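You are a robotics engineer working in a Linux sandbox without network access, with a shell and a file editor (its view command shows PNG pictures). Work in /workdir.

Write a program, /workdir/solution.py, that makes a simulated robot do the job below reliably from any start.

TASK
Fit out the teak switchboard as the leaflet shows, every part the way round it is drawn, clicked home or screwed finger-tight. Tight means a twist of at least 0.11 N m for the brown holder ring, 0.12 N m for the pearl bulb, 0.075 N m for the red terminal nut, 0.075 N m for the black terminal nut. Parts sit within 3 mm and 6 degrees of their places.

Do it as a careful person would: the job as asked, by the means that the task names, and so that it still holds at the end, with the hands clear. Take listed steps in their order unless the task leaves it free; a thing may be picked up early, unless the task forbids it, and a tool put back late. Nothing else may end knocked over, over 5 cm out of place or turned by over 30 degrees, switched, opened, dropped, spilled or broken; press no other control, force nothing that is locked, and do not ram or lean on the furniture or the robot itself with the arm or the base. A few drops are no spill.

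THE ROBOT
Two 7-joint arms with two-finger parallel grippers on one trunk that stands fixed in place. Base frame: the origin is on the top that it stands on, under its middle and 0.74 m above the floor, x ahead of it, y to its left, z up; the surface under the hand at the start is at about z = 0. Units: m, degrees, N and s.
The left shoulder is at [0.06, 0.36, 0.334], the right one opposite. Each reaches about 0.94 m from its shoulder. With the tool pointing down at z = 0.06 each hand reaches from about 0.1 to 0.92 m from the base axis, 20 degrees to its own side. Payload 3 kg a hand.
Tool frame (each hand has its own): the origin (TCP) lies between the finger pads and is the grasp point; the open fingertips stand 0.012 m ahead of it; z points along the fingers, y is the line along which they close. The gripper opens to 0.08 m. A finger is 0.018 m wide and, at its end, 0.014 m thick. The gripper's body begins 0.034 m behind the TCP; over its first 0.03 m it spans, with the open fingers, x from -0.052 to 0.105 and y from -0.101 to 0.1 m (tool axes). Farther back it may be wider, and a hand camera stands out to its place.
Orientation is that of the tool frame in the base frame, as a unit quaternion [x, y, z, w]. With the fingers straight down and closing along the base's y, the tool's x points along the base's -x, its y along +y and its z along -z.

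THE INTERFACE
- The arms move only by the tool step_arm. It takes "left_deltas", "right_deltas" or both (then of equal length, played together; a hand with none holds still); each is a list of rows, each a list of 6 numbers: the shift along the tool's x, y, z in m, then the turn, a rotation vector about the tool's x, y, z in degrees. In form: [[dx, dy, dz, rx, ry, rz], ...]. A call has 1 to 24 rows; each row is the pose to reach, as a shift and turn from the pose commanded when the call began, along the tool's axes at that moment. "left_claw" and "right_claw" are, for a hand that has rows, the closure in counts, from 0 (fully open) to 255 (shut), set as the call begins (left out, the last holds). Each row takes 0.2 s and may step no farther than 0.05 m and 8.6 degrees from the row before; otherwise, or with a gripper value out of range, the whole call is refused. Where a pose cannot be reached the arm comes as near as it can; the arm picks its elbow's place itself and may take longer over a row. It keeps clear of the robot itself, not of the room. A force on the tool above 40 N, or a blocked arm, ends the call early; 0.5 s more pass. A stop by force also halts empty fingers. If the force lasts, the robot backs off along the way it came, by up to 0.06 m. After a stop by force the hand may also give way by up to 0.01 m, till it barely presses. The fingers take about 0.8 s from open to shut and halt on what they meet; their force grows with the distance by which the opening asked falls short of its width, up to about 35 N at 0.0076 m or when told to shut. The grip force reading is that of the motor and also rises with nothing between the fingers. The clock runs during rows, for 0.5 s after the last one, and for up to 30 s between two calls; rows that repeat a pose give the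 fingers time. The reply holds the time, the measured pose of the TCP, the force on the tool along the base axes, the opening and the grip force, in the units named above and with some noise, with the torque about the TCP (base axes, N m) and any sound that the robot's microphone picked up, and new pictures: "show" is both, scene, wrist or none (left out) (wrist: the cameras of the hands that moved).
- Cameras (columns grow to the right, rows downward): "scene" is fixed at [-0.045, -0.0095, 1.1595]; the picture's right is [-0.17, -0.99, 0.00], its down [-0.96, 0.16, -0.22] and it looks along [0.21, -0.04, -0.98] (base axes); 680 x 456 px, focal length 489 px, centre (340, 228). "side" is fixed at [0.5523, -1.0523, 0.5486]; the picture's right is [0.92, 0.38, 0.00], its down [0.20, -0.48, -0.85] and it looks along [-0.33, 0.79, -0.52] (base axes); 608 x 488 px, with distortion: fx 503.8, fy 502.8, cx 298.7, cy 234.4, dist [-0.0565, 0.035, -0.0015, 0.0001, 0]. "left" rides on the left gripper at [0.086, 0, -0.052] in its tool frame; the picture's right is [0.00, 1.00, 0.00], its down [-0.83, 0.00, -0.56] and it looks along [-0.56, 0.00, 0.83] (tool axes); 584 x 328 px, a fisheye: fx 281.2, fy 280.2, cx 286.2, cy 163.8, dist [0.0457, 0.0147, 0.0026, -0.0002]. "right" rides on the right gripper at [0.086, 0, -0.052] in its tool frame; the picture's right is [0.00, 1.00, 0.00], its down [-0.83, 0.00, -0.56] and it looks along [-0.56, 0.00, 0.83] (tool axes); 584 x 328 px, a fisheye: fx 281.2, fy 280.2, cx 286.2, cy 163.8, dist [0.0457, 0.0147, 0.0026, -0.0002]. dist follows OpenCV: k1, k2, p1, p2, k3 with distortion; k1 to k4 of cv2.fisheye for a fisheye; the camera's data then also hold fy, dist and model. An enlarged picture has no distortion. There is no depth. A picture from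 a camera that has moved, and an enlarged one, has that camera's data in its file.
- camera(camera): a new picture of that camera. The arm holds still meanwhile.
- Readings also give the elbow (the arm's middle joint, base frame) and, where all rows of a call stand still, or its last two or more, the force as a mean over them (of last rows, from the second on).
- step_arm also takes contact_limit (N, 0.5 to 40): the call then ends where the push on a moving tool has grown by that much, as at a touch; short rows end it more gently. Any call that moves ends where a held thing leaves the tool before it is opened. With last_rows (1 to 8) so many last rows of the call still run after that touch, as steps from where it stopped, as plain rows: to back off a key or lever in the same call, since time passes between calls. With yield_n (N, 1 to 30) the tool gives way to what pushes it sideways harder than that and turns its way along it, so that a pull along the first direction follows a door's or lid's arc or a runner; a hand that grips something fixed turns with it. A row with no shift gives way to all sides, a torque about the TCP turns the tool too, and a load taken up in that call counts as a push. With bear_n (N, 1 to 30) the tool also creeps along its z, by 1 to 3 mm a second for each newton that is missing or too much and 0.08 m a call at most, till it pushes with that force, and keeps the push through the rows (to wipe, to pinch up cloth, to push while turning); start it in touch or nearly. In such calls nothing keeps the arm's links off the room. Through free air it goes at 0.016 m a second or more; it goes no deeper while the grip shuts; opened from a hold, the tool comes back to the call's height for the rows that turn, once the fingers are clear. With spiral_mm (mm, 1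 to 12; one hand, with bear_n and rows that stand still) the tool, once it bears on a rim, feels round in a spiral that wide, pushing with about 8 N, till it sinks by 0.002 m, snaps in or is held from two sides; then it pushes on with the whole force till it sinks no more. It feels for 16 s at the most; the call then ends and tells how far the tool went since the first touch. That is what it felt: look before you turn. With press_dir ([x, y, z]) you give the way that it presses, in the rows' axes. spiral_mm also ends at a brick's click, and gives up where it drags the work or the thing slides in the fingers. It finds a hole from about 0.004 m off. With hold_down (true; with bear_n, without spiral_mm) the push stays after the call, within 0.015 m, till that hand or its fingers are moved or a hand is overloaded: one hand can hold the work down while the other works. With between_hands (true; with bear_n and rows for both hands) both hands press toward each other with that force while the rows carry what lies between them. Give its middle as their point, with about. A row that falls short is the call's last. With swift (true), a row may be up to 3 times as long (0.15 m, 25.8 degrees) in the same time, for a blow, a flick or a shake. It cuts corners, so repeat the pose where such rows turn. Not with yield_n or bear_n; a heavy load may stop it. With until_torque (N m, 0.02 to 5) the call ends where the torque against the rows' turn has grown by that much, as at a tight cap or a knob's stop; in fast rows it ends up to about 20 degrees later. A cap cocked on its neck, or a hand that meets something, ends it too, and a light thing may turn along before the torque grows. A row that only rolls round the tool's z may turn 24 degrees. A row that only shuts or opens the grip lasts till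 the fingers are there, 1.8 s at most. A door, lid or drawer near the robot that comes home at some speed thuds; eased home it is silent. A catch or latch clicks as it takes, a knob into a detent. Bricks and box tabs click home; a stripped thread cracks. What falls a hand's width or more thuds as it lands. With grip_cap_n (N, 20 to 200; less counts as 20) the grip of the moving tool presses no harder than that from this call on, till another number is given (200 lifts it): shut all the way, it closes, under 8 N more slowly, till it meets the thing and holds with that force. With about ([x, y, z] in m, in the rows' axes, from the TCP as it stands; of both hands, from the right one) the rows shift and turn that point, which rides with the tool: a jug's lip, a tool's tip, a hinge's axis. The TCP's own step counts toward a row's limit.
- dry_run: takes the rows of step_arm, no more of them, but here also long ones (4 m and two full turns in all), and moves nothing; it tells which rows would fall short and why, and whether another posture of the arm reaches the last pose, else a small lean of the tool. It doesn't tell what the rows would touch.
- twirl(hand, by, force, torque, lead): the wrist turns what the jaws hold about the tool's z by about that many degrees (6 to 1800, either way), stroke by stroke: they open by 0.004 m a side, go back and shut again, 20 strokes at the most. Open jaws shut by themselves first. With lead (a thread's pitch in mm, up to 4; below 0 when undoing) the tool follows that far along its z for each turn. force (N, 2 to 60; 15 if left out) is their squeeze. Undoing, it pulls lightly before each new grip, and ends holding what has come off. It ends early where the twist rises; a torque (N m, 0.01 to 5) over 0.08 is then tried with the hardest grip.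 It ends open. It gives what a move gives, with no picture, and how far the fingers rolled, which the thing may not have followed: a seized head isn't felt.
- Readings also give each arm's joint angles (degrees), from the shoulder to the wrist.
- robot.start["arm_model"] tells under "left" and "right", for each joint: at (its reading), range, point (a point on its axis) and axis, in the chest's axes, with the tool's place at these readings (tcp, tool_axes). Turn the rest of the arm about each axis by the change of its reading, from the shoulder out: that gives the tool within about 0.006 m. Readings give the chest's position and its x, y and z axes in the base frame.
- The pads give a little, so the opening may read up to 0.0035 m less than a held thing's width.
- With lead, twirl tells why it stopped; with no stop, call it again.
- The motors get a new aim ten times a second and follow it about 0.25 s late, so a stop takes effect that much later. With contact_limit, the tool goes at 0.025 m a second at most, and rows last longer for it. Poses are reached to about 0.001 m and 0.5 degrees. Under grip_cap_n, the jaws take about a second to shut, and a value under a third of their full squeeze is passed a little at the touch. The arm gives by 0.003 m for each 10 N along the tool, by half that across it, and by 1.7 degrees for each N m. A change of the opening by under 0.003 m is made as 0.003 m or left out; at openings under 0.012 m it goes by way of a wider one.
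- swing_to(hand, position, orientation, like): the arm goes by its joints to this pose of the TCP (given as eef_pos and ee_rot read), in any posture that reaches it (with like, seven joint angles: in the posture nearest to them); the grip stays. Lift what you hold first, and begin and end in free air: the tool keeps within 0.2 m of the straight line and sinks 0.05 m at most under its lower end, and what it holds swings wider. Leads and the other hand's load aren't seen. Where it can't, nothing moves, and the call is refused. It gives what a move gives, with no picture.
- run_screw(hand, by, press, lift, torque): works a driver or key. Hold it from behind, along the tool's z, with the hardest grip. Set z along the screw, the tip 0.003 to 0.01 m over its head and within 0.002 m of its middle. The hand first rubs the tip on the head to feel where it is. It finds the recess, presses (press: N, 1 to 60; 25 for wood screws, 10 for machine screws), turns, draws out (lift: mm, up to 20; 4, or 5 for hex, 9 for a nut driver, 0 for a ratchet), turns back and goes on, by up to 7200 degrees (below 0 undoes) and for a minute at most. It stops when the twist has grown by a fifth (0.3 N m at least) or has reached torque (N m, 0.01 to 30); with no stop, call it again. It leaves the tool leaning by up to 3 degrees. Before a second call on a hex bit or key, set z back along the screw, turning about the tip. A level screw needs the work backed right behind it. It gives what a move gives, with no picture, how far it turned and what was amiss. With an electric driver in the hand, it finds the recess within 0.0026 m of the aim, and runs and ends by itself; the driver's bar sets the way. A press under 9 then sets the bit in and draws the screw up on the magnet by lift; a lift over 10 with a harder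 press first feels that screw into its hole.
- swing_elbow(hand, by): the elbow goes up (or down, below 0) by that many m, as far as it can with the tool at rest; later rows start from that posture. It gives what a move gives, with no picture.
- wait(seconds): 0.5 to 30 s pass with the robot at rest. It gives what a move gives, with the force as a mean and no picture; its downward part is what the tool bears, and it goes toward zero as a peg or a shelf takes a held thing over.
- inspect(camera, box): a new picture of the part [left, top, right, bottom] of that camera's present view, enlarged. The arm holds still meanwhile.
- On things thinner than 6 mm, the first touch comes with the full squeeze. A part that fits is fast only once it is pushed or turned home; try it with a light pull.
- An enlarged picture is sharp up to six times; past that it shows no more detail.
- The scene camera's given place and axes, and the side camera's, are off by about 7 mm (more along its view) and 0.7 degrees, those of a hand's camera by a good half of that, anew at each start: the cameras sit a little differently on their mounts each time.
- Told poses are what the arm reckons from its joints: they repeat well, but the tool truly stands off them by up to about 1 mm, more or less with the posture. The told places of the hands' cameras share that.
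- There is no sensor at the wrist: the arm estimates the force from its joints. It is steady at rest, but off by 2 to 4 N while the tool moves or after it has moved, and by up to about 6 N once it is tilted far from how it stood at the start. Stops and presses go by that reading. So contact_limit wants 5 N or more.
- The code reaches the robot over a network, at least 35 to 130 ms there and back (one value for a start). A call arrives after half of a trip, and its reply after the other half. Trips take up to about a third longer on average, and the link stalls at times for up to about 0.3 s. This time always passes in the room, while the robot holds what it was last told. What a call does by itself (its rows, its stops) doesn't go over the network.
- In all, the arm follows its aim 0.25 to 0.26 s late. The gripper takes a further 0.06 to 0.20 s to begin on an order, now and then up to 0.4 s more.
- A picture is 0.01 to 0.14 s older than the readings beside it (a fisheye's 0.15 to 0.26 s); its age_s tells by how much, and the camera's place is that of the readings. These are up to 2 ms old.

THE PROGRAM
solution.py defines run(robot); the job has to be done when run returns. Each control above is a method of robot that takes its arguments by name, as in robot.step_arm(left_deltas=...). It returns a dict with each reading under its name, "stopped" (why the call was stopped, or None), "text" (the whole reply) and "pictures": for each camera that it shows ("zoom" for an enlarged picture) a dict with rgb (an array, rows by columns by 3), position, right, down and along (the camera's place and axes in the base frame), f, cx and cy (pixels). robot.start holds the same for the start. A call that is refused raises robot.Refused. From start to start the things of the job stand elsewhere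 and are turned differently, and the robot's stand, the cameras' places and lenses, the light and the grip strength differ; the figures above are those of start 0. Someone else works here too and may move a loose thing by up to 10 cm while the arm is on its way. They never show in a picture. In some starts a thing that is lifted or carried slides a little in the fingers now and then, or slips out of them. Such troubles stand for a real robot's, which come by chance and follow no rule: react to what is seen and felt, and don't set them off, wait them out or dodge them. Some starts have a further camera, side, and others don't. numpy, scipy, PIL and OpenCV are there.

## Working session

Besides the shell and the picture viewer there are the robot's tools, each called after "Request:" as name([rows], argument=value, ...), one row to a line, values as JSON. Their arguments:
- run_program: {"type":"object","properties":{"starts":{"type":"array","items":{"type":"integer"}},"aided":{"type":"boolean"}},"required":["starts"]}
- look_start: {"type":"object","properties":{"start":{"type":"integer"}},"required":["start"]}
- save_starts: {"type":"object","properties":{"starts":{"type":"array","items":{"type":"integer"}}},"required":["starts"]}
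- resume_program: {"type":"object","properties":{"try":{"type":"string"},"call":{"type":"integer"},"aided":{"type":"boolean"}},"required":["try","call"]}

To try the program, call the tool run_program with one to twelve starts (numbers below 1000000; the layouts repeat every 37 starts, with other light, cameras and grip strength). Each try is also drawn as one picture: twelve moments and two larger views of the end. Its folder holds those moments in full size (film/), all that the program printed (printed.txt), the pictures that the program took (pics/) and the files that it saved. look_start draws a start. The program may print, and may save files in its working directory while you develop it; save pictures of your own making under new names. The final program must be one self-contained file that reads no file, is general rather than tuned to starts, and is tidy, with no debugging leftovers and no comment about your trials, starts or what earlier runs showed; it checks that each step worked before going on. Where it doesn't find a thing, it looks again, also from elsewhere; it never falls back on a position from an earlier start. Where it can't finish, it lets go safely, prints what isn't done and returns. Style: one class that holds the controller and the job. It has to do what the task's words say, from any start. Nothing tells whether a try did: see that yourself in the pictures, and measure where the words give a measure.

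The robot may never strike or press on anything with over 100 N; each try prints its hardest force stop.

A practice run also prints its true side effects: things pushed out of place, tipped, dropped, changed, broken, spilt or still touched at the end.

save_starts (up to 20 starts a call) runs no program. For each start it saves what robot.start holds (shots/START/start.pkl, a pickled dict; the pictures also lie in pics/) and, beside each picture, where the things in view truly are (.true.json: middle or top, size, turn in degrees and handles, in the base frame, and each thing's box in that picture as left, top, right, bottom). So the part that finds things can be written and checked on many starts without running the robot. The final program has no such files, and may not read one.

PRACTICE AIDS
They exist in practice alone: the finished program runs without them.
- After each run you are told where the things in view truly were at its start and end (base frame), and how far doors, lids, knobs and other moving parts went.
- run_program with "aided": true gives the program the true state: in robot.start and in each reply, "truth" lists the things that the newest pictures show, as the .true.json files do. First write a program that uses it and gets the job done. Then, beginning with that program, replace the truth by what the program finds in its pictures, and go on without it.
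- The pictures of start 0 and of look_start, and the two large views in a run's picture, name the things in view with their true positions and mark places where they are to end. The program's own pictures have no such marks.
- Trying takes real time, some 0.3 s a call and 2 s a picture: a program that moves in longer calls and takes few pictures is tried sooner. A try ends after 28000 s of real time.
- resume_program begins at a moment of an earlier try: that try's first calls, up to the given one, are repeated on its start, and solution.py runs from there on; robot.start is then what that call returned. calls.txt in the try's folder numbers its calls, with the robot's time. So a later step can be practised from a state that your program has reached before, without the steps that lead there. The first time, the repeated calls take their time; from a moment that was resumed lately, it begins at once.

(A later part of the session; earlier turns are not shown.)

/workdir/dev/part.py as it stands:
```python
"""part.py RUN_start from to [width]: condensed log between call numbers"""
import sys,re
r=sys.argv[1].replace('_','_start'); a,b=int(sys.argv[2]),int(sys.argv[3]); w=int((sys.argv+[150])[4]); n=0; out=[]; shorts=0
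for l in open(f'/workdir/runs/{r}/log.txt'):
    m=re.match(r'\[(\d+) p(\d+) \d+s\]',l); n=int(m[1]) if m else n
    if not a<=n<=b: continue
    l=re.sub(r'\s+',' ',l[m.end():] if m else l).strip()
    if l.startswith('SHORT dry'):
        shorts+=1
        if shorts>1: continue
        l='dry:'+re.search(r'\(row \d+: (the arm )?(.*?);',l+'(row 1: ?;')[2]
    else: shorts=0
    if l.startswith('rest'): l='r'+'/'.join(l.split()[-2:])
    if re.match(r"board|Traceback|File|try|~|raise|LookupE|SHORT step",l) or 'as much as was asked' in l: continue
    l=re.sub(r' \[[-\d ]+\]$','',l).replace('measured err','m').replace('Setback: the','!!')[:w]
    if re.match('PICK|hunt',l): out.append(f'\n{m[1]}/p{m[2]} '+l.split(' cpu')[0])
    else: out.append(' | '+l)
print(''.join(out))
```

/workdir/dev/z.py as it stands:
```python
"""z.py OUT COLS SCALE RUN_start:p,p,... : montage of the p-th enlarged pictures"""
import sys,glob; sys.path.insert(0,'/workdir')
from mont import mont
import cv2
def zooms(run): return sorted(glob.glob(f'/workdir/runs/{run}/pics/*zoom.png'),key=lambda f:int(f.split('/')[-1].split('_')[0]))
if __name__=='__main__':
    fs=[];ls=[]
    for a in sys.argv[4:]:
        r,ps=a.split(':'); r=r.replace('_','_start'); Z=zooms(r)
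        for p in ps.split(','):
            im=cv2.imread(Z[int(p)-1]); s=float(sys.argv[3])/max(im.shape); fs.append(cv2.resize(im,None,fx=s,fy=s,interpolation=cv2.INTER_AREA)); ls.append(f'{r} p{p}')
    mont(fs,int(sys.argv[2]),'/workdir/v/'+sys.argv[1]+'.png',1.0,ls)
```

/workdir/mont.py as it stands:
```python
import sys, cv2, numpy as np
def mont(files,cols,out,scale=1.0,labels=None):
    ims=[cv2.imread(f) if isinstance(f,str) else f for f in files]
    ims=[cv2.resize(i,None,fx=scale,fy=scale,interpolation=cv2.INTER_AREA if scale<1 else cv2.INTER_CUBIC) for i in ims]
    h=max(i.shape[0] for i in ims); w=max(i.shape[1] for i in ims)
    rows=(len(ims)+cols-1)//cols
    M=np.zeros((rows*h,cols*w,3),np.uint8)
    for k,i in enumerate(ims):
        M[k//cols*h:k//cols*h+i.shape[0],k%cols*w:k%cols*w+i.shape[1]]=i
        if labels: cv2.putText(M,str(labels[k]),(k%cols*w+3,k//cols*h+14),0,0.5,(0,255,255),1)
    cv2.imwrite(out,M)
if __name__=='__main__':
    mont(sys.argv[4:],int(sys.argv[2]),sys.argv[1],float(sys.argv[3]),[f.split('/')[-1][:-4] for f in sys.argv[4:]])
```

Request:
run_program(starts=[64,65,66,67,70,72,73,55,60,50,57,52], aided=true)

```text
start 64: the program ran to its end; ended at 1587 s after 718 calls; force stops 0; side effects: none; picture: runs/021_start64/film.png
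truly, at the start (base frame, m): red switch module middle [0.269, 0.056, 0.018], turned -103.0 degrees; white switch module middle [0.192, 0.061, 0.018], turned 54.0 degrees; green switch module middle [0.101, 0.138, 0.018], turned 67.0 degrees; speed regulator middle [0.559, -0.16, 0.022], turned 159.0 degrees; black regulator knob middle [0.132, -0.182, 0.008], turned 110.0 degrees; three-pin outlet module middle [0.502, -0.319, 0.017], turned 58.0 degrees; yellow plug-in tester middle [0.081, -0.061, 0.02], turned -118.0 degrees; orange pilot light middle [0.175, 0.233, 0.019], turned -46.0 degrees; blue pilot light middle [0.584, 0.413, 0.019], turned 101.0 degrees; porcelain fuse carrier middle [0.276, 0.405, 0.018], turned -20.0 degrees; porcelain fuse carrier middle [0.26, 0.222, 0.018], turned -178.0 degrees; brown holder ring middle [0.255, 0.495, 0.008], turned 112.0 degrees; pearl bulb middle [0.368, 0.261, 0.037], turned 46.0 degrees; red terminal nut middle [0.145, -0.234, 0.008], turned 52.0 degrees; black terminal nut middle [0.247, -0.019, 0.008], turned -66.0 degrees; grey test capacitor middle [0.283, -0.265, 0.025], turned 0.0 degrees
truly, at the end (base frame, m): red switch module middle [0.34, 0.145, 0.036], turned 90.0 degrees; white switch module middle [0.34, 0.107, 0.036], turned 90.0 degrees; green switch module middle [0.34, 0.069, 0.036], turned 90.0 degrees; speed regulator middle [0.34, 0.018, 0.04], turned -91.0 degrees; black regulator knob middle [0.34, 0.018, 0.06], turned -91.0 degrees; three-pin outlet module middle [0.34, -0.048, 0.035], turned -91.0 degrees; yellow plug-in tester middle [0.34, -0.048, 0.054], turned -90.0 degrees; orange pilot light middle [0.34, 0.211, 0.037], turned -61.0 degrees; blue pilot light middle [0.34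, 0.178, 0.038], turned 56.0 degrees; porcelain fuse carrier middle [0.416, 0.198, 0.06], turned -90.0 degrees; porcelain fuse carrier middle [0.416, 0.154, 0.06], turned -90.0 degrees; brown holder ring middle [0.416, 0.082, 0.059], turned 54.0 degrees; pearl bulb middle [0.416, 0.082, 0.088], turned -39.0 degrees; red terminal nut middle [0.436, 0.018, 0.056], turned 8.0 degrees; black terminal nut middle [0.398, 0.018, 0.056], turned 99.0 degrees; grey test capacitor middle [0.416, -0.027, 0.067], turned 90.0 degrees
left []

start 65: the program ran to its end; ended at 1369 s after 576 calls; force stops 0; side effects: none; picture: runs/021_start65/film.png
truly, at the start (base frame, m): red switch module middle [0.48, 0.101, 0.018], turned -166.0 degrees; white switch module middle [0.496, 0.164, 0.018], turned 119.0 degrees; green switch module middle [0.178, 0.017, 0.018], turned 139.0 degrees; speed regulator middle [0.171, -0.139, 0.022], turned -146.0 degrees; black regulator knob middle [0.3, -0.433, 0.008], turned -35.0 degrees; three-pin outlet module middle [0.202, -0.228, 0.017], turned -152.0 degrees; yellow plug-in tester middle [0.337, -0.339, 0.02], turned 169.0 degrees; orange pilot light middle [0.483, 0.411, 0.019], turned 73.0 degrees; blue pilot light middle [0.259, 0.28, 0.019], turned 165.0 degrees; porcelain fuse carrier middle [0.496, 0.248, 0.018], turned -151.0 degrees; porcelain fuse carrier middle [0.364, 0.33, 0.018], turned 129.0 degrees; brown holder ring middle [0.115, 0.088, 0.008], turned 82.0 degrees; pearl bulb middle [0.305, 0.414, 0.037], turned -115.0 degrees; red terminal nut middle [0.427, -0.177, 0.008], turned 124.0 degrees; black terminal nut middle [0.48, -0.323, 0.008], turned -67.0 degrees; grey test capacitor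 middle [0.275, -0.011, 0.025], turned -71.0 degrees
truly, at the end (base frame, m): red switch module middle [0.34, 0.095, 0.036], turned 90.0 degrees; white switch module middle [0.34, 0.057, 0.036], turned -90.0 degrees; green switch module middle [0.34, 0.019, 0.036], turned 90.0 degrees; speed regulator middle [0.34, -0.032, 0.04], turned -90.0 degrees; black regulator knob middle [0.34, -0.032, 0.06], turned -90.0 degrees; three-pin outlet module middle [0.34, -0.098, 0.035], turned -90.0 degrees; yellow plug-in tester middle [0.34, -0.098, 0.054], turned -90.0 degrees; orange pilot light middle [0.34, 0.161, 0.037], turned 104.0 degrees; blue pilot light middle [0.34, 0.128, 0.037], turned 134.0 degrees; porcelain fuse carrier middle [0.416, 0.148, 0.06], turned -90.0 degrees; porcelain fuse carrier middle [0.416, 0.104, 0.06], turned 90.0 degrees; brown holder ring middle [0.416, 0.032, 0.059], turned -81.0 degrees; pearl bulb middle [0.416, 0.032, 0.088], turned 125.0 degrees; red terminal nut middle [0.436, -0.032, 0.056], turned -141.0 degrees; black terminal nut middle [0.398, -0.032, 0.056], turned 53.0 degrees; grey test capacitor middle [0.416, -0.077, 0.067], turned 90.0 degrees
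left []

start 66: the program ran to its end; ended at 1696 s after 744 calls; force stops 1, the hardest at 40 N; side effects: none; picture: runs/021_start66/film.png
truly, at the start (base frame, m): red switch module middle [0.301, 0.297, 0.018], turned 18.0 degrees; white switch module middle [0.241, 0.218, 0.018], turned 51.0 degrees; green switch module middle [0.445, 0.286, 0.018], turned 69.0 degrees; speed regulator middle [0.26, 0.044, 0.022], turned -89.0 degrees; black regulator knob middle [0.18, -0.153, 0.008], turned -54.0 degrees; three-pin outlet module middle [0.074, -0.176, 0.017], turned -140.0 degrees; yellow plug-in tester middle [0.376, -0.305, 0.02], turned 136.0 degrees; orange pilot light middle [0.548, 0.331, 0.019], turned -27.0 degrees; blue pilot light middle [0.233, 0.527, 0.019], turned -101.0 degrees; porcelain fuse carrier middle [0.227, 0.139, 0.018], turned -68.0 degrees; porcelain fuse carrier middle [0.482, 0.014, 0.018], turned -6.0 degrees; brown holder ring middle [0.421, 0.481, 0.008], turned 11.0 degrees; pearl bulb middle [0.582, 0.421, 0.037], turned 145.0 degrees; red terminal nut middle [0.171, 0.057, 0.008], turned -81.0 degrees; black terminal nut middle [0.228, -0.3, 0.008], turned -58.0 degrees; grey test capacitor middle [0.469, -0.176, 0.025], turned -6.0 degrees
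truly, at the end (base frame, m): red switch module middle [0.34, 0.145, 0.036], turned -90.0 degrees; white switch module middle [0.34, 0.107, 0.036], turned 90.0 degrees; green switch module middle [0.34, 0.069, 0.036], turned 90.0 degrees; speed regulator middle [0.34, 0.018, 0.04], turned -90.0 degrees; black regulator knob middle [0.34, 0.018, 0.06], turned -90.0 degrees; three-pin outlet module middle [0.34, -0.048, 0.035], turned -90.0 degrees; yellow plug-in tester middle [0.34, -0.048, 0.053], turned -90.0 degrees; orange pilot light middle [0.34, 0.211, 0.037], turned 4.0 degrees; blue pilot light middle [0.34, 0.178, 0.037], turned 139.0 degrees; porcelain fuse carrier middle [0.416, 0.198, 0.06], turned -90.0 degrees; porcelain fuse carrier middle [0.416, 0.154, 0.06], turned 90.0 degrees; brown holder ring middle [0.416, 0.082, 0.059], turned 72.0 degrees; pearl bulb middle [0.416, 0.082, 0.088], turned 5.0 degrees; red terminal nut middle [0.436, 0.018, 0.056], turned -51.0 degrees; black terminal nut middle [0.398, 0.018, 0.056], turned 50.0 degrees; grey test capacitor middle [0.416, -0.027, 0.067], turned 89.0 degrees
left []

start 67: the program ran to its end; ended at 1915 s after 950 calls; force stops 0; side effects: none; picture: runs/021_start67/film.png
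truly, at the start (base frame, m): red switch module middle [0.621, 0.338, 0.018], turned -62.0 degrees; white switch module middle [0.305, 0.349, 0.018], turned -55.0 degrees; green switch module middle [0.234, 0.302, 0.018], turned -161.0 degrees; speed regulator middle [0.294, -0.172, 0.022], turned -119.0 degrees; black regulator knob middle [0.506, 0.011, 0.008], turned -168.0 degrees; three-pin outlet module middle [0.184, 0.018, 0.017], turned 10.0 degrees; yellow plug-in tester middle [0.466, -0.173, 0.02], turned 87.0 degrees; orange pilot light middle [0.491, 0.47, 0.019], turned -7.0 degrees; blue pilot light middle [0.515, 0.132, 0.019], turned 121.0 degrees; porcelain fuse carrier middle [0.25, 0.155, 0.018], turned -21.0 degrees; porcelain fuse carrier middle [0.503, 0.233, 0.018], turned 104.0 degrees; brown holder ring middle [0.458, 0.392, 0.008], turned -52.0 degrees; pearl bulb middle [0.466, 0.309, 0.037], turned -78.0 degrees; red terminal nut middle [0.124, -0.09, 0.008], turned 108.0 degrees; black terminal nut middle [0.434, -0.315, 0.008], turned 168.0 degrees; grey test capacitor middle [0.277, -0.333, 0.025], turned 37.0 degrees
truly, at the end (base frame, m): red switch module middle [0.34, 0.145, 0.036], turned -90.0 degrees; white switch module middle [0.34, 0.107, 0.036], turned -90.0 degrees; green switch module middle [0.34, 0.069, 0.036], turned -90.0 degrees; speed regulator middle [0.34, 0.018, 0.04], turned -90.0 degrees; black regulator knob middle [0.34, 0.018, 0.06], turned -89.0 degrees; three-pin outlet module middle [0.34, -0.048, 0.035], turned -90.0 degrees; yellow plug-in tester middle [0.34, -0.048, 0.053], turned -90.0 degrees; orange pilot light middle [0.34, 0.211, 0.037], turned -23.0 degrees; blue pilot light middle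 [0.34, 0.178, 0.037], turned -178.0 degrees; porcelain fuse carrier middle [0.416, 0.154, 0.06], turned 90.0 degrees; porcelain fuse carrier middle [0.416, 0.198, 0.06], turned -90.0 degrees; brown holder ring middle [0.416, 0.082, 0.059], turned -4.0 degrees; pearl bulb middle [0.416, 0.082, 0.088], turned 169.0 degrees; red terminal nut middle [0.436, 0.018, 0.056], turned 125.0 degrees; black terminal nut middle [0.398, 0.018, 0.056], turned -85.0 degrees; grey test capacitor middle [0.416, -0.027, 0.067], turned -90.0 degrees
left []

start 70: the program ran to its end; ended at 1386 s after 594 calls; force stops 0; side effects: none; picture: runs/021_start70/film.png
truly, at the start (base frame, m): red switch module middle [0.599, 0.198, 0.018], turned 1.0 degrees; white switch module middle [0.343, 0.347, 0.018], turned -69.0 degrees; green switch module middle [0.263, 0.161, 0.018], turned -175.0 degrees; speed regulator middle [0.491, -0.057, 0.022], turned -112.0 degrees; black regulator knob middle [0.252, -0.003, 0.008], turned -88.0 degrees; three-pin outlet module middle [0.49, -0.327, 0.017], turned 154.0 degrees; yellow plug-in tester middle [0.309, -0.357, 0.02], turned 62.0 degrees; orange pilot light middle [0.525, 0.064, 0.019], turned 150.0 degrees; blue pilot light middle [0.247, 0.28, 0.019], turned 37.0 degrees; porcelain fuse carrier middle [0.206, 0.16, 0.018], turned -169.0 degrees; porcelain fuse carrier middle [0.391, 0.258, 0.018], turned 55.0 degrees; brown holder ring middle [0.432, 0.181, 0.008], turned -96.0 degrees; pearl bulb middle [0.275, 0.077, 0.037], turned -67.0 degrees; red terminal nut middle [0.397, -0.441, 0.008], turned 126.0 degrees; black terminal nut middle [0.554, -0.451, 0.008], turned -124.0 degrees; grey test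 capacitor middle [0.29, -0.254, 0.025], turned -115.0 degrees
truly, at the end (base frame, m): red switch module middle [0.34, -0.005, 0.036], turned 91.0 degrees; white switch module middle [0.34, -0.043, 0.036], turned -90.0 degrees; green switch module middle [0.34, -0.081, 0.036], turned -90.0 degrees; speed regulator middle [0.34, -0.132, 0.04], turned -90.0 degrees; black regulator knob middle [0.34, -0.132, 0.06], turned -91.0 degrees; three-pin outlet module middle [0.34, -0.198, 0.035], turned -90.0 degrees; yellow plug-in tester middle [0.34, -0.198, 0.054], turned -90.0 degrees; orange pilot light middle [0.34, 0.061, 0.037], turned 76.0 degrees; blue pilot light middle [0.34, 0.028, 0.037], turned 8.0 degrees; porcelain fuse carrier middle [0.416, 0.048, 0.06], turned -91.0 degrees; porcelain fuse carrier middle [0.416, 0.004, 0.06], turned 90.0 degrees; brown holder ring middle [0.416, -0.068, 0.059], turned -2.0 degrees; pearl bulb middle [0.416, -0.068, 0.088], turned -76.0 degrees; red terminal nut middle [0.436, -0.132, 0.056], turned -174.0 degrees; black terminal nut middle [0.398, -0.132, 0.056], turned 88.0 degrees; grey test capacitor middle [0.416, -0.177, 0.067], turned -90.0 degrees
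left []

start 72: the program ran to its end; ended at 1504 s after 605 calls; force stops 0; side effects: none; picture: runs/021_start72/film.png
truly, at the start (base frame, m): red switch module middle [0.325, 0.277, 0.018], turned 78.0 degrees; white switch module middle [0.548, 0.499, 0.018], turned -144.0 degrees; green switch module middle [0.267, 0.153, 0.018], turned -170.0 degrees; speed regulator middle [0.312, -0.333, 0.022], turned 170.0 degrees; black regulator knob middle [0.232, 0.07, 0.008], turned 40.0 degrees; three-pin outlet module middle [0.537, -0.296, 0.017], turned 114.0 degrees; yellow plug-in tester middle [0.482, -0.202, 0.02], turned 97.0 degrees; orange pilot light middle [0.259, 0.301, 0.019], turned 54.0 degrees; blue pilot light middle [0.337, 0.505, 0.019], turned -170.0 degrees; porcelain fuse carrier middle [0.363, 0.361, 0.018], turned -100.0 degrees; porcelain fuse carrier middle [0.481, 0.188, 0.018], turned -21.0 degrees; brown holder ring middle [0.647, 0.38, 0.008], turned 93.0 degrees; pearl bulb middle [0.467, 0.272, 0.037], turned 22.0 degrees; red terminal nut middle [0.31, -0.147, 0.008], turned -67.0 degrees; black terminal nut middle [0.312, -0.256, 0.008], turned -38.0 degrees; grey test capacitor middle [0.429, -0.284, 0.025], turned -104.0 degrees
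truly, at the end (base frame, m): red switch module middle [0.34, 0.145, 0.036], turned 90.0 degrees; white switch module middle [0.34, 0.107, 0.036], turned 90.0 degrees; green switch module middle [0.34, 0.069, 0.036], turned 89.0 degrees; speed regulator middle [0.34, 0.018, 0.04], turned -90.0 degrees; black regulator knob middle [0.34, 0.018, 0.06], turned -91.0 degrees; three-pin outlet module middle [0.34, -0.048, 0.035], turned -90.0 degrees; yellow plug-in tester middle [0.34, -0.048, 0.053], turned -90.0 degrees; orange pilot light middle [0.34, 0.211, 0.037], turned 69.0 degrees; blue pilot light middle [0.34, 0.178, 0.038], turned 10.0 degrees; porcelain fuse carrier middle [0.416, 0.198, 0.06], turned -90.0 degrees; porcelain fuse carrier middle [0.416, 0.154, 0.06], turned -90.0 degrees; brown holder ring middle [0.416, 0.082, 0.059], turned 143.0 degrees; pearl bulb middle [0.416, 0.082, 0.088], turned -3.0 degrees; red terminal nut middle [0.436, 0.018, 0.056], turned 26.0 degrees; black terminal nut middle [0.398, 0.018, 0.056], turned -39.0 degrees; grey test capacitor middle [0.416, -0.027, 0.067], turned -86.0 degrees
left []

start 73: the program ran to its end; ended at 1585 s after 705 calls; force stops 0; side effects: none; picture: runs/021_start73/film.png
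truly, at the start (base frame, m): red switch module middle [0.236, 0.09, 0.018], turned -169.0 degrees; white switch module middle [0.222, 0.318, 0.018], turned 54.0 degrees; green switch module middle [0.458, 0.326, 0.018], turned -14.0 degrees; speed regulator middle [0.108, -0.202, 0.022], turned -180.0 degrees; black regulator knob middle [0.497, -0.411, 0.008], turned -32.0 degrees; three-pin outlet module middle [0.239, -0.005, 0.017], turned 172.0 degrees; yellow plug-in tester middle [0.275, -0.271, 0.02], turned -170.0 degrees; orange pilot light middle [0.426, 0.524, 0.019], turned 90.0 degrees; blue pilot light middle [0.283, 0.266, 0.019], turned -168.0 degrees; porcelain fuse carrier middle [0.536, 0.265, 0.018], turned -172.0 degrees; porcelain fuse carrier middle [0.151, 0.089, 0.018], turned -99.0 degrees; brown holder ring middle [0.514, 0.02, 0.008], turned 157.0 degrees; pearl bulb middle [0.514, 0.141, 0.037], turned -170.0 degrees; red terminal nut middle [0.451, -0.166, 0.008], turned -19.0 degrees; black terminal nut middle [0.33, -0.192, 0.008], turned -171.0 degrees; grey test capacitor middle [0.374, -0.312, 0.025], turned -62.0 degrees
truly, at the end (base frame, m): red switch module middle [0.34, 0.145, 0.036], turned 90.0 degrees; white switch module middle [0.34, 0.107, 0.036], turned -90.0 degrees; green switch module middle [0.34, 0.069, 0.036], turned -90.0 degrees; speed regulator middle [0.34, 0.018, 0.04], turned -90.0 degrees; black regulator knob middle [0.34, 0.018, 0.06], turned -91.0 degrees; three-pin outlet module middle [0.34, -0.048, 0.035], turned -90.0 degrees; yellow plug-in tester middle [0.34, -0.048, 0.053], turned -90.0 degrees; orange pilot light middle [0.34, 0.211, 0.038], turned 76.0 degrees; blue pilot light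 middle [0.34, 0.178, 0.038], turned 162.0 degrees; porcelain fuse carrier middle [0.416, 0.154, 0.06], turned 90.0 degrees; porcelain fuse carrier middle [0.416, 0.198, 0.06], turned -90.0 degrees; brown holder ring middle [0.416, 0.082, 0.059], turned 12.0 degrees; pearl bulb middle [0.416, 0.082, 0.088], turned 41.0 degrees; red terminal nut middle [0.436, 0.018, 0.056], turned 70.0 degrees; black terminal nut middle [0.398, 0.018, 0.056], turned -71.0 degrees; grey test capacitor middle [0.416, -0.027, 0.067], turned -91.0 degrees
left []

start 55: the program ran to its end; ended at 1654 s after 677 calls; force stops 0; side effects: none; picture: runs/021_start55/film.png
truly, at the start (base frame, m): red switch module middle [0.137, -0.135, 0.018], turned 90.0 degrees; white switch module middle [0.207, 0.207, 0.018], turned 154.0 degrees; green switch module middle [0.266, -0.224, 0.018], turned 76.0 degrees; speed regulator middle [0.496, -0.199, 0.022], turned 66.0 degrees; black regulator knob middle [0.164, -0.405, 0.008], turned -153.0 degrees; three-pin outlet module middle [0.261, -0.469, 0.017], turned -13.0 degrees; yellow plug-in tester middle [0.268, -0.602, 0.02], turned 5.0 degrees; orange pilot light middle [0.282, -0.14, 0.019], turned 72.0 degrees; blue pilot light middle [0.262, -0.078, 0.019], turned -37.0 degrees; porcelain fuse carrier middle [0.135, 0.209, 0.018], turned -2.0 degrees; porcelain fuse carrier middle [0.498, -0.118, 0.018], turned 119.0 degrees; brown holder ring middle [0.229, 0.112, 0.008], turned 48.0 degrees; pearl bulb middle [0.614, 0.143, 0.037], turned 171.0 degrees; red terminal nut middle [0.438, -0.455, 0.008], turned -24.0 degrees; black terminal nut middle [0.159, -0.273, 0.008], turned -159.0 degrees; grey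 test capacitor middle [0.501, -0.491, 0.025], turned 92.0 degrees
truly, at the end (base frame, m): red switch module middle [0.34, -0.055, 0.036], turned 90.0 degrees; white switch module middle [0.34, -0.093, 0.036], turned 90.0 degrees; green switch module middle [0.34, -0.131, 0.036], turned 90.0 degrees; speed regulator middle [0.34, -0.182, 0.04], turned -90.0 degrees; black regulator knob middle [0.34, -0.182, 0.06], turned -90.0 degrees; three-pin outlet module middle [0.34, -0.248, 0.035], turned -90.0 degrees; yellow plug-in tester middle [0.34, -0.248, 0.053], turned -90.0 degrees; orange pilot light middle [0.34, 0.011, 0.037], turned -18.0 degrees; blue pilot light middle [0.34, -0.022, 0.037], turned 30.0 degrees; porcelain fuse carrier middle [0.416, -0.046, 0.061], turned -90.0 degrees; porcelain fuse carrier middle [0.416, -0.002, 0.06], turned -90.0 degrees; brown holder ring middle [0.416, -0.118, 0.059], turned 79.0 degrees; pearl bulb middle [0.416, -0.118, 0.088], turned 88.0 degrees; red terminal nut middle [0.436, -0.182, 0.056], turned -21.0 degrees; black terminal nut middle [0.398, -0.182, 0.056], turned -83.0 degrees; grey test capacitor middle [0.416, -0.227, 0.067], turned 91.0 degrees
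left []

start 60: the program ran to its end; ended at 1762 s after 798 calls; force stops 5, the hardest at 40 N; side effects: none; picture: runs/021_start60/film.png
truly, at the start (base frame, m): red switch module middle [0.175, 0.278, 0.018], turned -22.0 degrees; white switch module middle [0.455, 0.201, 0.018], turned -20.0 degrees; green switch module middle [0.408, -0.09, 0.018], turned 62.0 degrees; speed regulator middle [0.504, -0.397, 0.022], turned -27.0 degrees; black regulator knob middle [0.227, -0.314, 0.008], turned 5.0 degrees; three-pin outlet module middle [0.346, -0.569, 0.017], turned -161.0 degrees; yellow plug-in tester middle [0.409, -0.305, 0.02], turned 152.0 degrees; orange pilot light middle [0.132, 0.206, 0.019], turned 53.0 degrees; blue pilot light middle [0.195, 0.15, 0.019], turned 90.0 degrees; porcelain fuse carrier middle [0.145, 0.069, 0.018], turned 91.0 degrees; porcelain fuse carrier middle [0.084, -0.14, 0.018], turned 155.0 degrees; brown holder ring middle [0.296, 0.203, 0.008], turned -52.0 degrees; pearl bulb middle [0.381, 0.022, 0.037], turned -127.0 degrees; red terminal nut middle [0.406, -0.505, 0.008], turned -153.0 degrees; black terminal nut middle [0.387, -0.261, 0.008], turned -175.0 degrees; grey test capacitor middle [0.236, -0.494, 0.025], turned -176.0 degrees
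truly, at the end (base frame, m): red switch module middle [0.24, -0.005, 0.036], turned -90.0 degrees; white switch module middle [0.24, -0.043, 0.036], turned -90.0 degrees; green switch module middle [0.24, -0.081, 0.036], turned -90.0 degrees; speed regulator middle [0.24, -0.132, 0.04], turned -90.0 degrees; black regulator knob middle [0.24, -0.132, 0.06], turned -89.0 degrees; three-pin outlet module middle [0.24, -0.198, 0.035], turned -90.0 degrees; yellow plug-in tester middle [0.24, -0.198, 0.053], turned -90.0 degrees; orange pilot light middle [0.24, 0.061, 0.037], turned 52.0 degrees; blue pilot light middle [0.24, 0.028, 0.037], turned 59.0 degrees; porcelain fuse carrier middle [0.316, 0.048, 0.06], turned -90.0 degrees; porcelain fuse carrier middle [0.316, 0.004, 0.06], turned -90.0 degrees; brown holder ring middle [0.316, -0.068, 0.059], turned 38.0 degrees; pearl bulb middle [0.316, -0.068, 0.088], turned -121.0 degrees; red terminal nut middle [0.336, -0.132, 0.056], turned -48.0 degrees; black terminal nut middle [0.298, -0.132, 0.056], turned -128.0 degrees; grey test capacitor middle [0.316, -0.177, 0.067], turned -90.0 degrees
left []

start 50: the program ran to its end; ended at 2378 s after 1441 calls; force stops 3, the hardest at 40 N; side effects: none; picture: runs/021_start50/film.png
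truly, at the start (base frame, m): red switch module middle [0.112, 0.036, 0.018], turned 116.0 degrees; white switch module middle [0.024, 0.186, 0.018], turned 139.0 degrees; green switch module middle [0.578, -0.016, 0.018], turned -135.0 degrees; speed regulator middle [0.373, -0.557, 0.022], turned -106.0 degrees; black regulator knob middle [0.419, -0.358, 0.008], turned -149.0 degrees; three-pin outlet module middle [0.286, -0.563, 0.017], turned 86.0 degrees; yellow plug-in tester middle [0.262, -0.483, 0.02], turned 16.0 degrees; orange pilot light middle [0.237, -0.108, 0.019], turned 33.0 degrees; blue pilot light middle [0.249, 0.012, 0.019], turned 136.0 degrees; porcelain fuse carrier middle [0.104, -0.054, 0.018], turned -37.0 degrees; porcelain fuse carrier middle [0.44, -0.052, 0.018], turned 59.0 degrees; brown holder ring middle [0.484, 0.244, 0.008], turned 18.0 degrees; pearl bulb middle [0.285, 0.23, 0.037], turned -68.0 degrees; red terminal nut middle [0.455, -0.544, 0.008], turned 160.0 degrees; black terminal nut middle [0.222, -0.251, 0.008], turned 0.0 degrees; grey test capacitor middle [0.334, -0.42, 0.025], turned 82.0 degrees
truly, at the end (base frame, m): red switch module middle [0.29, -0.105, 0.036], turned 90.0 degrees; white switch module middle [0.29, -0.143, 0.036], turned 90.0 degrees; green switch module middle [0.29, -0.181, 0.036], turned -90.0 degrees; speed regulator middle [0.29, -0.232, 0.04], turned -90.0 degrees; black regulator knob middle [0.419, -0.358, 0.008], turned -149.0 degrees; three-pin outlet module middle [0.29, -0.298, 0.035], turned -90.0 degrees; yellow plug-in tester middle [0.262, -0.483, 0.02], turned 16.0 degrees; orange pilot light middle [0.29, -0.039, 0.037], turned -72.0 degrees; blue pilot light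 middle [0.29, -0.072, 0.037], turned 136.0 degrees; porcelain fuse carrier middle [0.366, -0.052, 0.06], turned 90.0 degrees; porcelain fuse carrier middle [0.366, -0.096, 0.06], turned -90.0 degrees; brown holder ring middle [0.484, 0.244, 0.008], turned 18.0 degrees; pearl bulb middle [0.285, 0.23, 0.037], turned -68.0 degrees; red terminal nut middle [0.386, -0.232, 0.056], turned 163.0 degrees; black terminal nut middle [0.166, -0.317, 0.008], turned -10.0 degrees; grey test capacitor middle [0.334, -0.42, 0.025], turned 82.0 degrees
left ['black nut', 'grey capacitor', 'blue capacitor', 'tester', 'knob', 'holder ring', 'bulb']

start 57: the program ran to its end; ended at 1597 s after 1113 calls; force stops 0; side effects: none; picture: runs/021_start57/film.png
truly, at the start (base frame, m): red switch module middle [0.288, 0.294, 0.018], turned 29.0 degrees; white switch module middle [0.254, 0.15, 0.018], turned 164.0 degrees; green switch module middle [0.152, -0.145, 0.018], turned -140.0 degrees; speed regulator middle [0.462, -0.203, 0.022], turned -14.0 degrees; black regulator knob middle [0.427, -0.364, 0.008], turned 171.0 degrees; three-pin outlet module middle [0.072, -0.136, 0.017], turned 55.0 degrees; yellow plug-in tester middle [0.264, -0.348, 0.02], turned 19.0 degrees; orange pilot light middle [0.456, 0.098, 0.019], turned 154.0 degrees; blue pilot light middle [0.088, 0.111, 0.019], turned -25.0 degrees; porcelain fuse carrier middle [0.331, 0.126, 0.018], turned -25.0 degrees; porcelain fuse carrier middle [0.157, 0.083, 0.018], turned 178.0 degrees; brown holder ring middle [0.454, -0.061, 0.008], turned 69.0 degrees; pearl bulb middle [0.413, 0.161, 0.037], turned 114.0 degrees; red terminal nut middle [0.289, -0.475, 0.008], turned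 -15.0 degrees; black terminal nut middle [0.342, -0.283, 0.008], turned -11.0 degrees; grey test capacitor middle [0.466, -0.279, 0.025], turned -180.0 degrees
truly, at the end (base frame, m): red switch module middle [0.29, -0.005, 0.036], turned -90.0 degrees; white switch module middle [0.29, -0.043, 0.036], turned 90.0 degrees; green switch module middle [0.29, -0.081, 0.036], turned -90.0 degrees; speed regulator middle [0.29, -0.132, 0.04], turned -91.0 degrees; black regulator knob middle [0.427, -0.364, 0.008], turned 171.0 degrees; three-pin outlet module middle [0.29, -0.198, 0.035], turned -90.0 degrees; yellow plug-in tester middle [0.264, -0.348, 0.02], turned 19.0 degrees; orange pilot light middle [0.29, 0.061, 0.037], turned -55.0 degrees; blue pilot light middle [0.29, 0.028, 0.037], turned -174.0 degrees; porcelain fuse carrier middle [0.366, 0.048, 0.06], turned -90.0 degrees; porcelain fuse carrier middle [0.366, 0.004, 0.06], turned 90.0 degrees; brown holder ring middle [0.53, -0.456, 0.008], turned 129.0 degrees; pearl bulb middle [0.413, 0.161, 0.037], turned 114.0 degrees; red terminal nut middle [0.373, -0.15, 0.049], turned 113.0 degrees; black terminal nut middle [0.342, -0.283, 0.008], turned -11.0 degrees; grey test capacitor middle [0.466, -0.279, 0.025], turned -180.0 degrees
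left ['red nut', 'black nut', 'grey capacitor', 'blue capacitor', 'tester', 'knob', 'holder ring', 'bulb']

start 52: the program ran to its end; ended at 1036 s after 610 calls; force stops 0; side effects: none; picture: runs/021_start52/film.png
truly, at the start (base frame, m): red switch module middle [0.52, 0.086, 0.018], turned -13.0 degrees; white switch module middle [0.174, 0.022, 0.018], turned 133.0 degrees; green switch module middle [0.243, 0.171, 0.018], turned -131.0 degrees; speed regulator middle [0.299, -0.266, 0.022], turned 68.0 degrees; black regulator knob middle [0.5, -0.12, 0.008], turned 102.0 degrees; three-pin outlet module middle [0.268, -0.496, 0.017], turned -72.0 degrees; yellow plug-in tester middle [0.403, -0.284, 0.02], turned -137.0 degrees; orange pilot light middle [0.263, 0.012, 0.019], turned 56.0 degrees; blue pilot light middle [0.46, 0.193, 0.019], turned 109.0 degrees; porcelain fuse carrier middle [0.398, 0.151, 0.018], turned -68.0 degrees; porcelain fuse carrier middle [0.494, -0.002, 0.018], turned 134.0 degrees; brown holder ring middle [0.564, 0.179, 0.008], turned 159.0 degrees; pearl bulb middle [0.369, 0.251, 0.037], turned -45.0 degrees; red terminal nut middle [0.469, -0.226, 0.008], turned -178.0 degrees; black terminal nut middle [0.471, -0.521, 0.008], turned -141.0 degrees; grey test capacitor middle [0.491, -0.374, 0.025], turned 82.0 degrees
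truly, at the end (base frame, m): red switch module middle [0.34, -0.005, 0.036], turned -90.0 degrees; white switch module middle [0.34, -0.043, 0.036], turned 90.0 degrees; green switch module middle [0.34, -0.081, 0.036], turned -90.0 degrees; speed regulator middle [0.34, -0.132, 0.04], turned -90.0 degrees; black regulator knob middle [0.5, -0.12, 0.008], turned 102.0 degrees; three-pin outlet module middle [0.34, -0.198, 0.035], turned -90.0 degrees; yellow plug-in tester middle [0.403, -0.284, 0.02], turned -137.0 degrees; orange pilot light middle [0.34, 0.061, 0.037], turned 122.0 degrees; blue pilot light middle [0.34, 0.028, 0.037], turned 94.0 degrees; porcelain fuse carrier middle [0.416, 0.004, 0.06], turned -90.0 degrees; porcelain fuse carrier middle [0.416, 0.048, 0.06], turned -90.0 degrees; brown holder ring middle [0.564, 0.179, 0.008], turned 159.0 degrees; pearl bulb middle [0.369, 0.251, 0.037], turned -45.0 degrees; red terminal nut middle [0.469, -0.226, 0.008], turned -178.0 degrees; black terminal nut middle [0.471, -0.521, 0.008], turned -141.0 degrees; grey test capacitor middle [0.491, -0.374, 0.025], turned 82.0 degrees
left ['red nut', 'black nut', 'grey capacitor', 'blue capacitor', 'tester', 'knob', 'holder ring', 'bulb']
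```

```bash
cd /workdir; for s in 50 57 52; do echo "== $s"; n=$(grep -m1 "PICK $([ $s = 50 ] && echo black || echo red) nut" runs/021_start$s/log.txt | sed 's/^.\([0-9]*\).*/\1/'); python dev/part.py 021_$s $((${n:-330}-2)) 3000 120 | cut -c1-380; echo; done
```

```text
== 50
 | twirl [] 900.0 [ 386.4 -231.4 66.1] 24.5 | twirl the twist at the wrist rose to the torque asked for [] 102.0 [ 386.3 -231.8 65.7] 24.5
525/p114 PICK black nut left fit 1.6 | r0/0.98 | m [-0.7 0.2 -0.5] yaw 0 tilt 0 | !! fingers missed the black nut.
544/p117 PICK black nut left fit 1.7
548/p118 hunt 0s black nut:0.80@[ 166 -317 7]/0 | !! black nut has moved. | Setback: neither hand can get at the black nut.
605/p134 hunt 1s black nut:0.64@[ 165 -317 7]/0 | Setback: neither hand can get at the black nut.
665/p150 hunt 3s black nut:0.72@[ 167 -316 7]/180 | Setback: neither hand can get at the black nut.
724/p166 hunt 11s black nut:0.58@[ 166 -317 8]/90 | Setback: neither hand can get at the black nut.
784/p182 hunt 10s black nut:0.56@[ 166 -316 7]/180 | Setback: neither hand can get at the black nut.
843/p198 hunt 10s black nut:0.57@[ 166 -316 6]/72 | Setback: neither hand can get at the black nut.
903/p214 hunt 16s black nut:0.48@[ 166 -316 5]/83 | Setback: neither hand can get at the black nut.
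962/p230 hunt 15s black nut:0.50@[ 166 -316 6]/121 | Setback: neither hand can get at the black nut.
1022/p246 hunt 16s black nut:0.49@[ 165 -317 8]/90 | Setback: neither hand can get at the black nut.
1081/p262 hunt 15s black nut:0.50@[ 166 -316 8]/90 | Setback: neither hand can get at the black nut.
1141/p278 hunt 14s black nut:NONE
1200/p294 hunt 13s black nut:0.61@[ 167 -317 8]/90 | Setback: neither hand can get at the black nut.
1259/p310 hunt 14s black nut:0.47@[ 166 -317 5]/140 | Setback: neither hand can get at the black nut.
1318/p326 hunt 10s black nut:0.45@[ 165 -317 7]/0 | Setback: neither hand can get at the black nut.
1378/p342 hunt 14s black nut:NONE
1437/p358 hunt 13s black nut:0.50@[ 166 -317 9]/127 | Setback: neither hand can get at the black nut. | Stopped: no way to go on was found. | Not fitted: black nut, grey capacitor, blue capacitor, tester, knob, holder ring, bulb. | real 3812 cpu 304 MB 262

== 57
 | step_arm bear it sank and bears again, or is held from two sides ['heard: snap'] [290. 29.5 54.6] 19.4 | let go [290.7 28.3 18.8] off [-0. 0.7 -0.6]
311/p66 PICK red nut right move 4.6 | r0/0.96 | m [-0.1 1.2 -0.5] yaw -0 tilt 0 | r0/0.98 | m [-0.3 1.1 -0.5] yaw -0 tilt 0 | r0/0.98 | m [-0.2 1.2 -0.5] yaw -0 tilt 0 | took right 15.1 lean 24 | step_arm the held thing left the tool ['heard: thud'] [ 455.4 -470. 141.5] 0.0 | !! red nut slipped out of the fingers.
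382/p85 hunt 0s red nut:0.80@[ 374 -507 7]/180
382/p85 PICK red nut right move 11.6 | dry:joint 1, 2 at its end (1 is at the shoulder) | r180/0.96 | r0/0.98 | m [-0.5 -0.4 -0.5] yaw 0 tilt 0 | took right 14.3 lean 18 | held [-0.8 -0.2 -0.5] -0.0 1.0 | load err [ 1.3 -0.1 -0.2] yaw -0 tilt 0 | let go [ 530.4 -455.3 0. ] off [0.6 0.3 0. ]
426/p90 PICK red nut right fit 0.3 | r0/1.0 | r180/0.96 | m [ 1.6 -0. -0.5] yaw -0 tilt 0 | r0/1.0 | m [ 1.5 -0. -0.5] yaw -0 tilt 0 | took right 15.1 lean 0 | held [ 0.9 -0.2 -0.3] -0.1 0.96 | load err [ 0.1 0.2 -0.1] yaw 0 tilt 0 | twirl the grip shut on nothing [] 280.0 [ 386.3 -136.2 70.6] 0.0 | twirl the jaws are shut, and hold nothing [] 0.0 [ 386.3 -136.2 70.6] 0.0 | twi
448/p94 PICK red nut left fit 1.4 | r9/0.53 | r168/0.56 | r9/0.62 | r97/0.61 | r97/0.42 | r95/0.37 | r98/0.47 | r89/0.55 | r98/0.39 | r87/0.3 | r88/0.48 | r92/0.59 | r91/0.6 | r87/0.45 | r94/0.43 | r91/0.47 | r91/0.41 | r95/0.3 | r90/0.4 | r92/0.5 | r98/0.63 | r171/0.59 | m [13.5 19.9 11.2] yaw -0 tilt 90 | r97/0.21 | !! red nut is not where it seemed to be.
529/p113 hunt 2s red nut:0.71@[ 374 -150 49]/83
529/p113 PICK holder ring right move 2.2 | dry:joint 1, 2 at its end (1 is at the shoulder) | r0/0.88 | m [ 0.2 0.3 -0. ] yaw 0 tilt 0 | r0/0.84 | m [ 0.5 0.1 -0. ] yaw 0 tilt 0 | took right 47.8 lean 18 | held [-0.3 -0.5 0.6] -0.3 0.9 | load err [ 0.5 0.4 -1.1] yaw -0 tilt 0 | let go [ 530.4 -455.3 0. ] off [ 0.7 -0.2 -0.5] | Setback: neither hand can get at the red nut.
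628/p134 hunt 2s red nut:0.69@[ 373 -149 47]/97 | Setback: neither hand can get at the red nut.
687/p150 hunt 3s red nut:0.68@[ 373 -150 48]/23 | Setback: neither hand can get at the red nut.
746/p166 hunt 2s red nut:0.68@[ 372 -150 49]/94 | Setback: neither hand can get at the red nut.
805/p182 hunt 3s red nut:0.65@[ 374 -149 49]/42 | Setback: neither hand can get at the red nut.
864/p198 hunt 3s red nut:0.49@[ 374 -149 49]/82 | Setback: neither hand can get at the red nut.
923/p214 hunt 3s red nut:0.48@[ 374 -149 49]/111
923/p214 PICK red nut left move 12.1 | r94/1.0 | r88/1.0 | m [-1.1 -1.2 0. ] yaw 0 tilt 90 | !! red nut is hemmed in. | Setback: neither hand can get at the red nut.
991/p232 hunt 3s red nut:0.64@[ 375 -149 48]/51 | Setback: neither hand can get at the red nut.
1050/p248 hunt 3s red nut:NONE
1109/p264 hunt 3s red nut:0.56@[ 374 -149 47]/96 | Setback: neither hand can get at the red nut. | Stopped: no way to go on was found. | Not fitted: red nut, black nut, grey capacitor, blue capacitor, tester, knob, holder ring, bulb. | real 2644 cpu 150 MB 239

== 52
 | step_arm bear it sank and bears again, or is held from two sides ['heard: snap'] [340.3 27.2 54.6] 18.8 | let go [339.9 27.7 18.8] off [ 0.1 -0.4 -0.7]
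366/p66 PICK red nut right move 10.0 | !! face of the red nut is not to be seen.
381/p69 PICK red nut left move 10.6 | !! face of the red nut is not to be seen.
396/p72 PICK red nut right move 16.0 | !! face of the red nut is not to be seen.
411/p75 PICK red nut left move 16.6 | !! face of the red nut is not to be seen.
426/p78 PICK red nut right move 22.0 | !! face of the red nut is not to be seen.
441/p81 PICK red nut left move 22.6 | !! face of the red nut is not to be seen.
456/p84 PICK red nut right move 28.0 | !! face of the red nut is not to be seen.
471/p87 PICK red nut left move 28.6 | !! face of the red nut is not to be seen.
486/p90 PICK red nut right move 34.0 | !! face of the red nut is not to be seen.
501/p93 PICK red nut left move 34.6 | !! face of the red nut is not to be seen.
516/p96 PICK red nut right move 40.0 | !! face of the red nut is not to be seen.
531/p99 PICK red nut left move 40.6 | !! face of the red nut is not to be seen.
546/p102 PICK red nut right move 46.0 | !! face of the red nut is not to be seen.
561/p105 PICK red nut left move 46.6 | !! face of the red nut is not to be seen.
576/p108 PICK red nut right move 52.0 | !! face of the red nut is not to be seen.
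591/p111 PICK red nut left move 52.6 | !! face of the red nut is not to be seen. | Stopped: no way to go on was found. | Not fitted: red nut, black nut, grey capacitor, blue capacitor, tester, knob, holder ring, bulb. | real 1563 cpu 72 MB 236
```

```bash
cd /workdir; grep -A16 "426 p90" runs/021_start57/log.txt | cut -c1-200 | tail -10; grep "cal\|board" runs/021_start57/log.txt; python dev/part.py 021_55 0 3000 120 | grep "knob" | cut -c1-500; python dev/z.py a 5 380 021_57:93,94 021_52:67,68 021_50:118
```

```text
   held [ 0.9 -0.2 -0.3] -0.1 0.96
[439 p94 669s]   load err [ 0.1  0.2 -0.1] yaw 0 tilt 0
   board [0.2 0. ] 0.8
[441 p94 672s]    step_arm  the force on the tool changed by as much as was asked []  [ 385.4 -131.7   68. ] 14.6
[442 p94 694s]    twirl  the grip shut on nothing [] 280.0 [ 386.3 -136.2   70.6] 0.0
[443 p94 696s]    twirl  the jaws are shut, and hold nothing [] 0.0 [ 386.3 -136.2   70.6] 0.0
[444 p94 698s]    twirl  the jaws are shut, and hold nothing [] 0.0 [ 386.3 -136.2   70.6] 0.0
[445 p94 700s]    twirl  the jaws are shut, and hold nothing [] 0.0 [ 386.2 -136.2   70.6] 0.0
[446 p94 702s]    twirl  the jaws are shut, and hold nothing [] 0.0 [ 386.3 -136.2   70.6] 0.0
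[447 p94 704s]    twirl  the jaws are shut, and hold nothing [] 0.0 [ 386.3 -136.2   70.6] 0.0
   cal [329.7 -80.9  41.8] -90.03 [-1.3 -3.2  6.6] 0.9
   cal [330.6 -79.9  41.8] -89.92 [4.2 1.6 2.4] 0.9
   board [-0.   0.5] 0.91
   board [0.2 0.5] 0.9
   board [-0.2  0.1] 0.88
   board [-0.4 -0.1] 0.9
   board [-0.6 -0.1] 0.89
   board [-0.1  0.1] 0.91
   board [0.3 0.2] 0.89
   board [0.1 0.4] 0.99
   board [0.2 0.2] 0.89
   board [0.2 0. ] 0.8
573/p102 PICK knob right move 10.8 | r0/0.97 | m [-0.5 0.1 0.1] yaw 153 tilt 0 | ink -155 0.85 | r0/0.99 | m [-0.5 0.1 0.1] yaw -2 tilt 0 | dry:would meet the robot's body | r0/0.61 | m [-1.6 -0.7 0.1] yaw -2 tilt 0 | took right 22.8 lean 51 | held [-9.6 0.5 8.7] -2.9 1.0 | load err [ -0.3 -0.7 -12.9] yaw -2 tilt 0 | let go [535.5 289.9 0. ] off [-0.5 0.3 -0.1]
604/p107 PICK knob left fit 0.9 | r0/0.98 | m [-1. 0. 0.1] yaw -0 tilt 0 | ink 1 1.25 | r0/0.95 | m [-1. 0. 0.1] yaw 1 tilt 0 | r0/0.92 | m [-1.3 0.2 0.1] yaw 1 tilt 0 | took left 21.6 lean 0 | held [-0.6 0.3 0.2] 0.1 1.0 | load err [-0.3 -0.1 -0.6] yaw 0 tilt 1 | step_arm bear it sank and bears again, or is held from two sides ['heard: snap'] [ 339.9 -181.9 67. ] 21.6 | let go [ 339.2 -181.6 51.8] off [ 0. -0.3 -0.5]
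```

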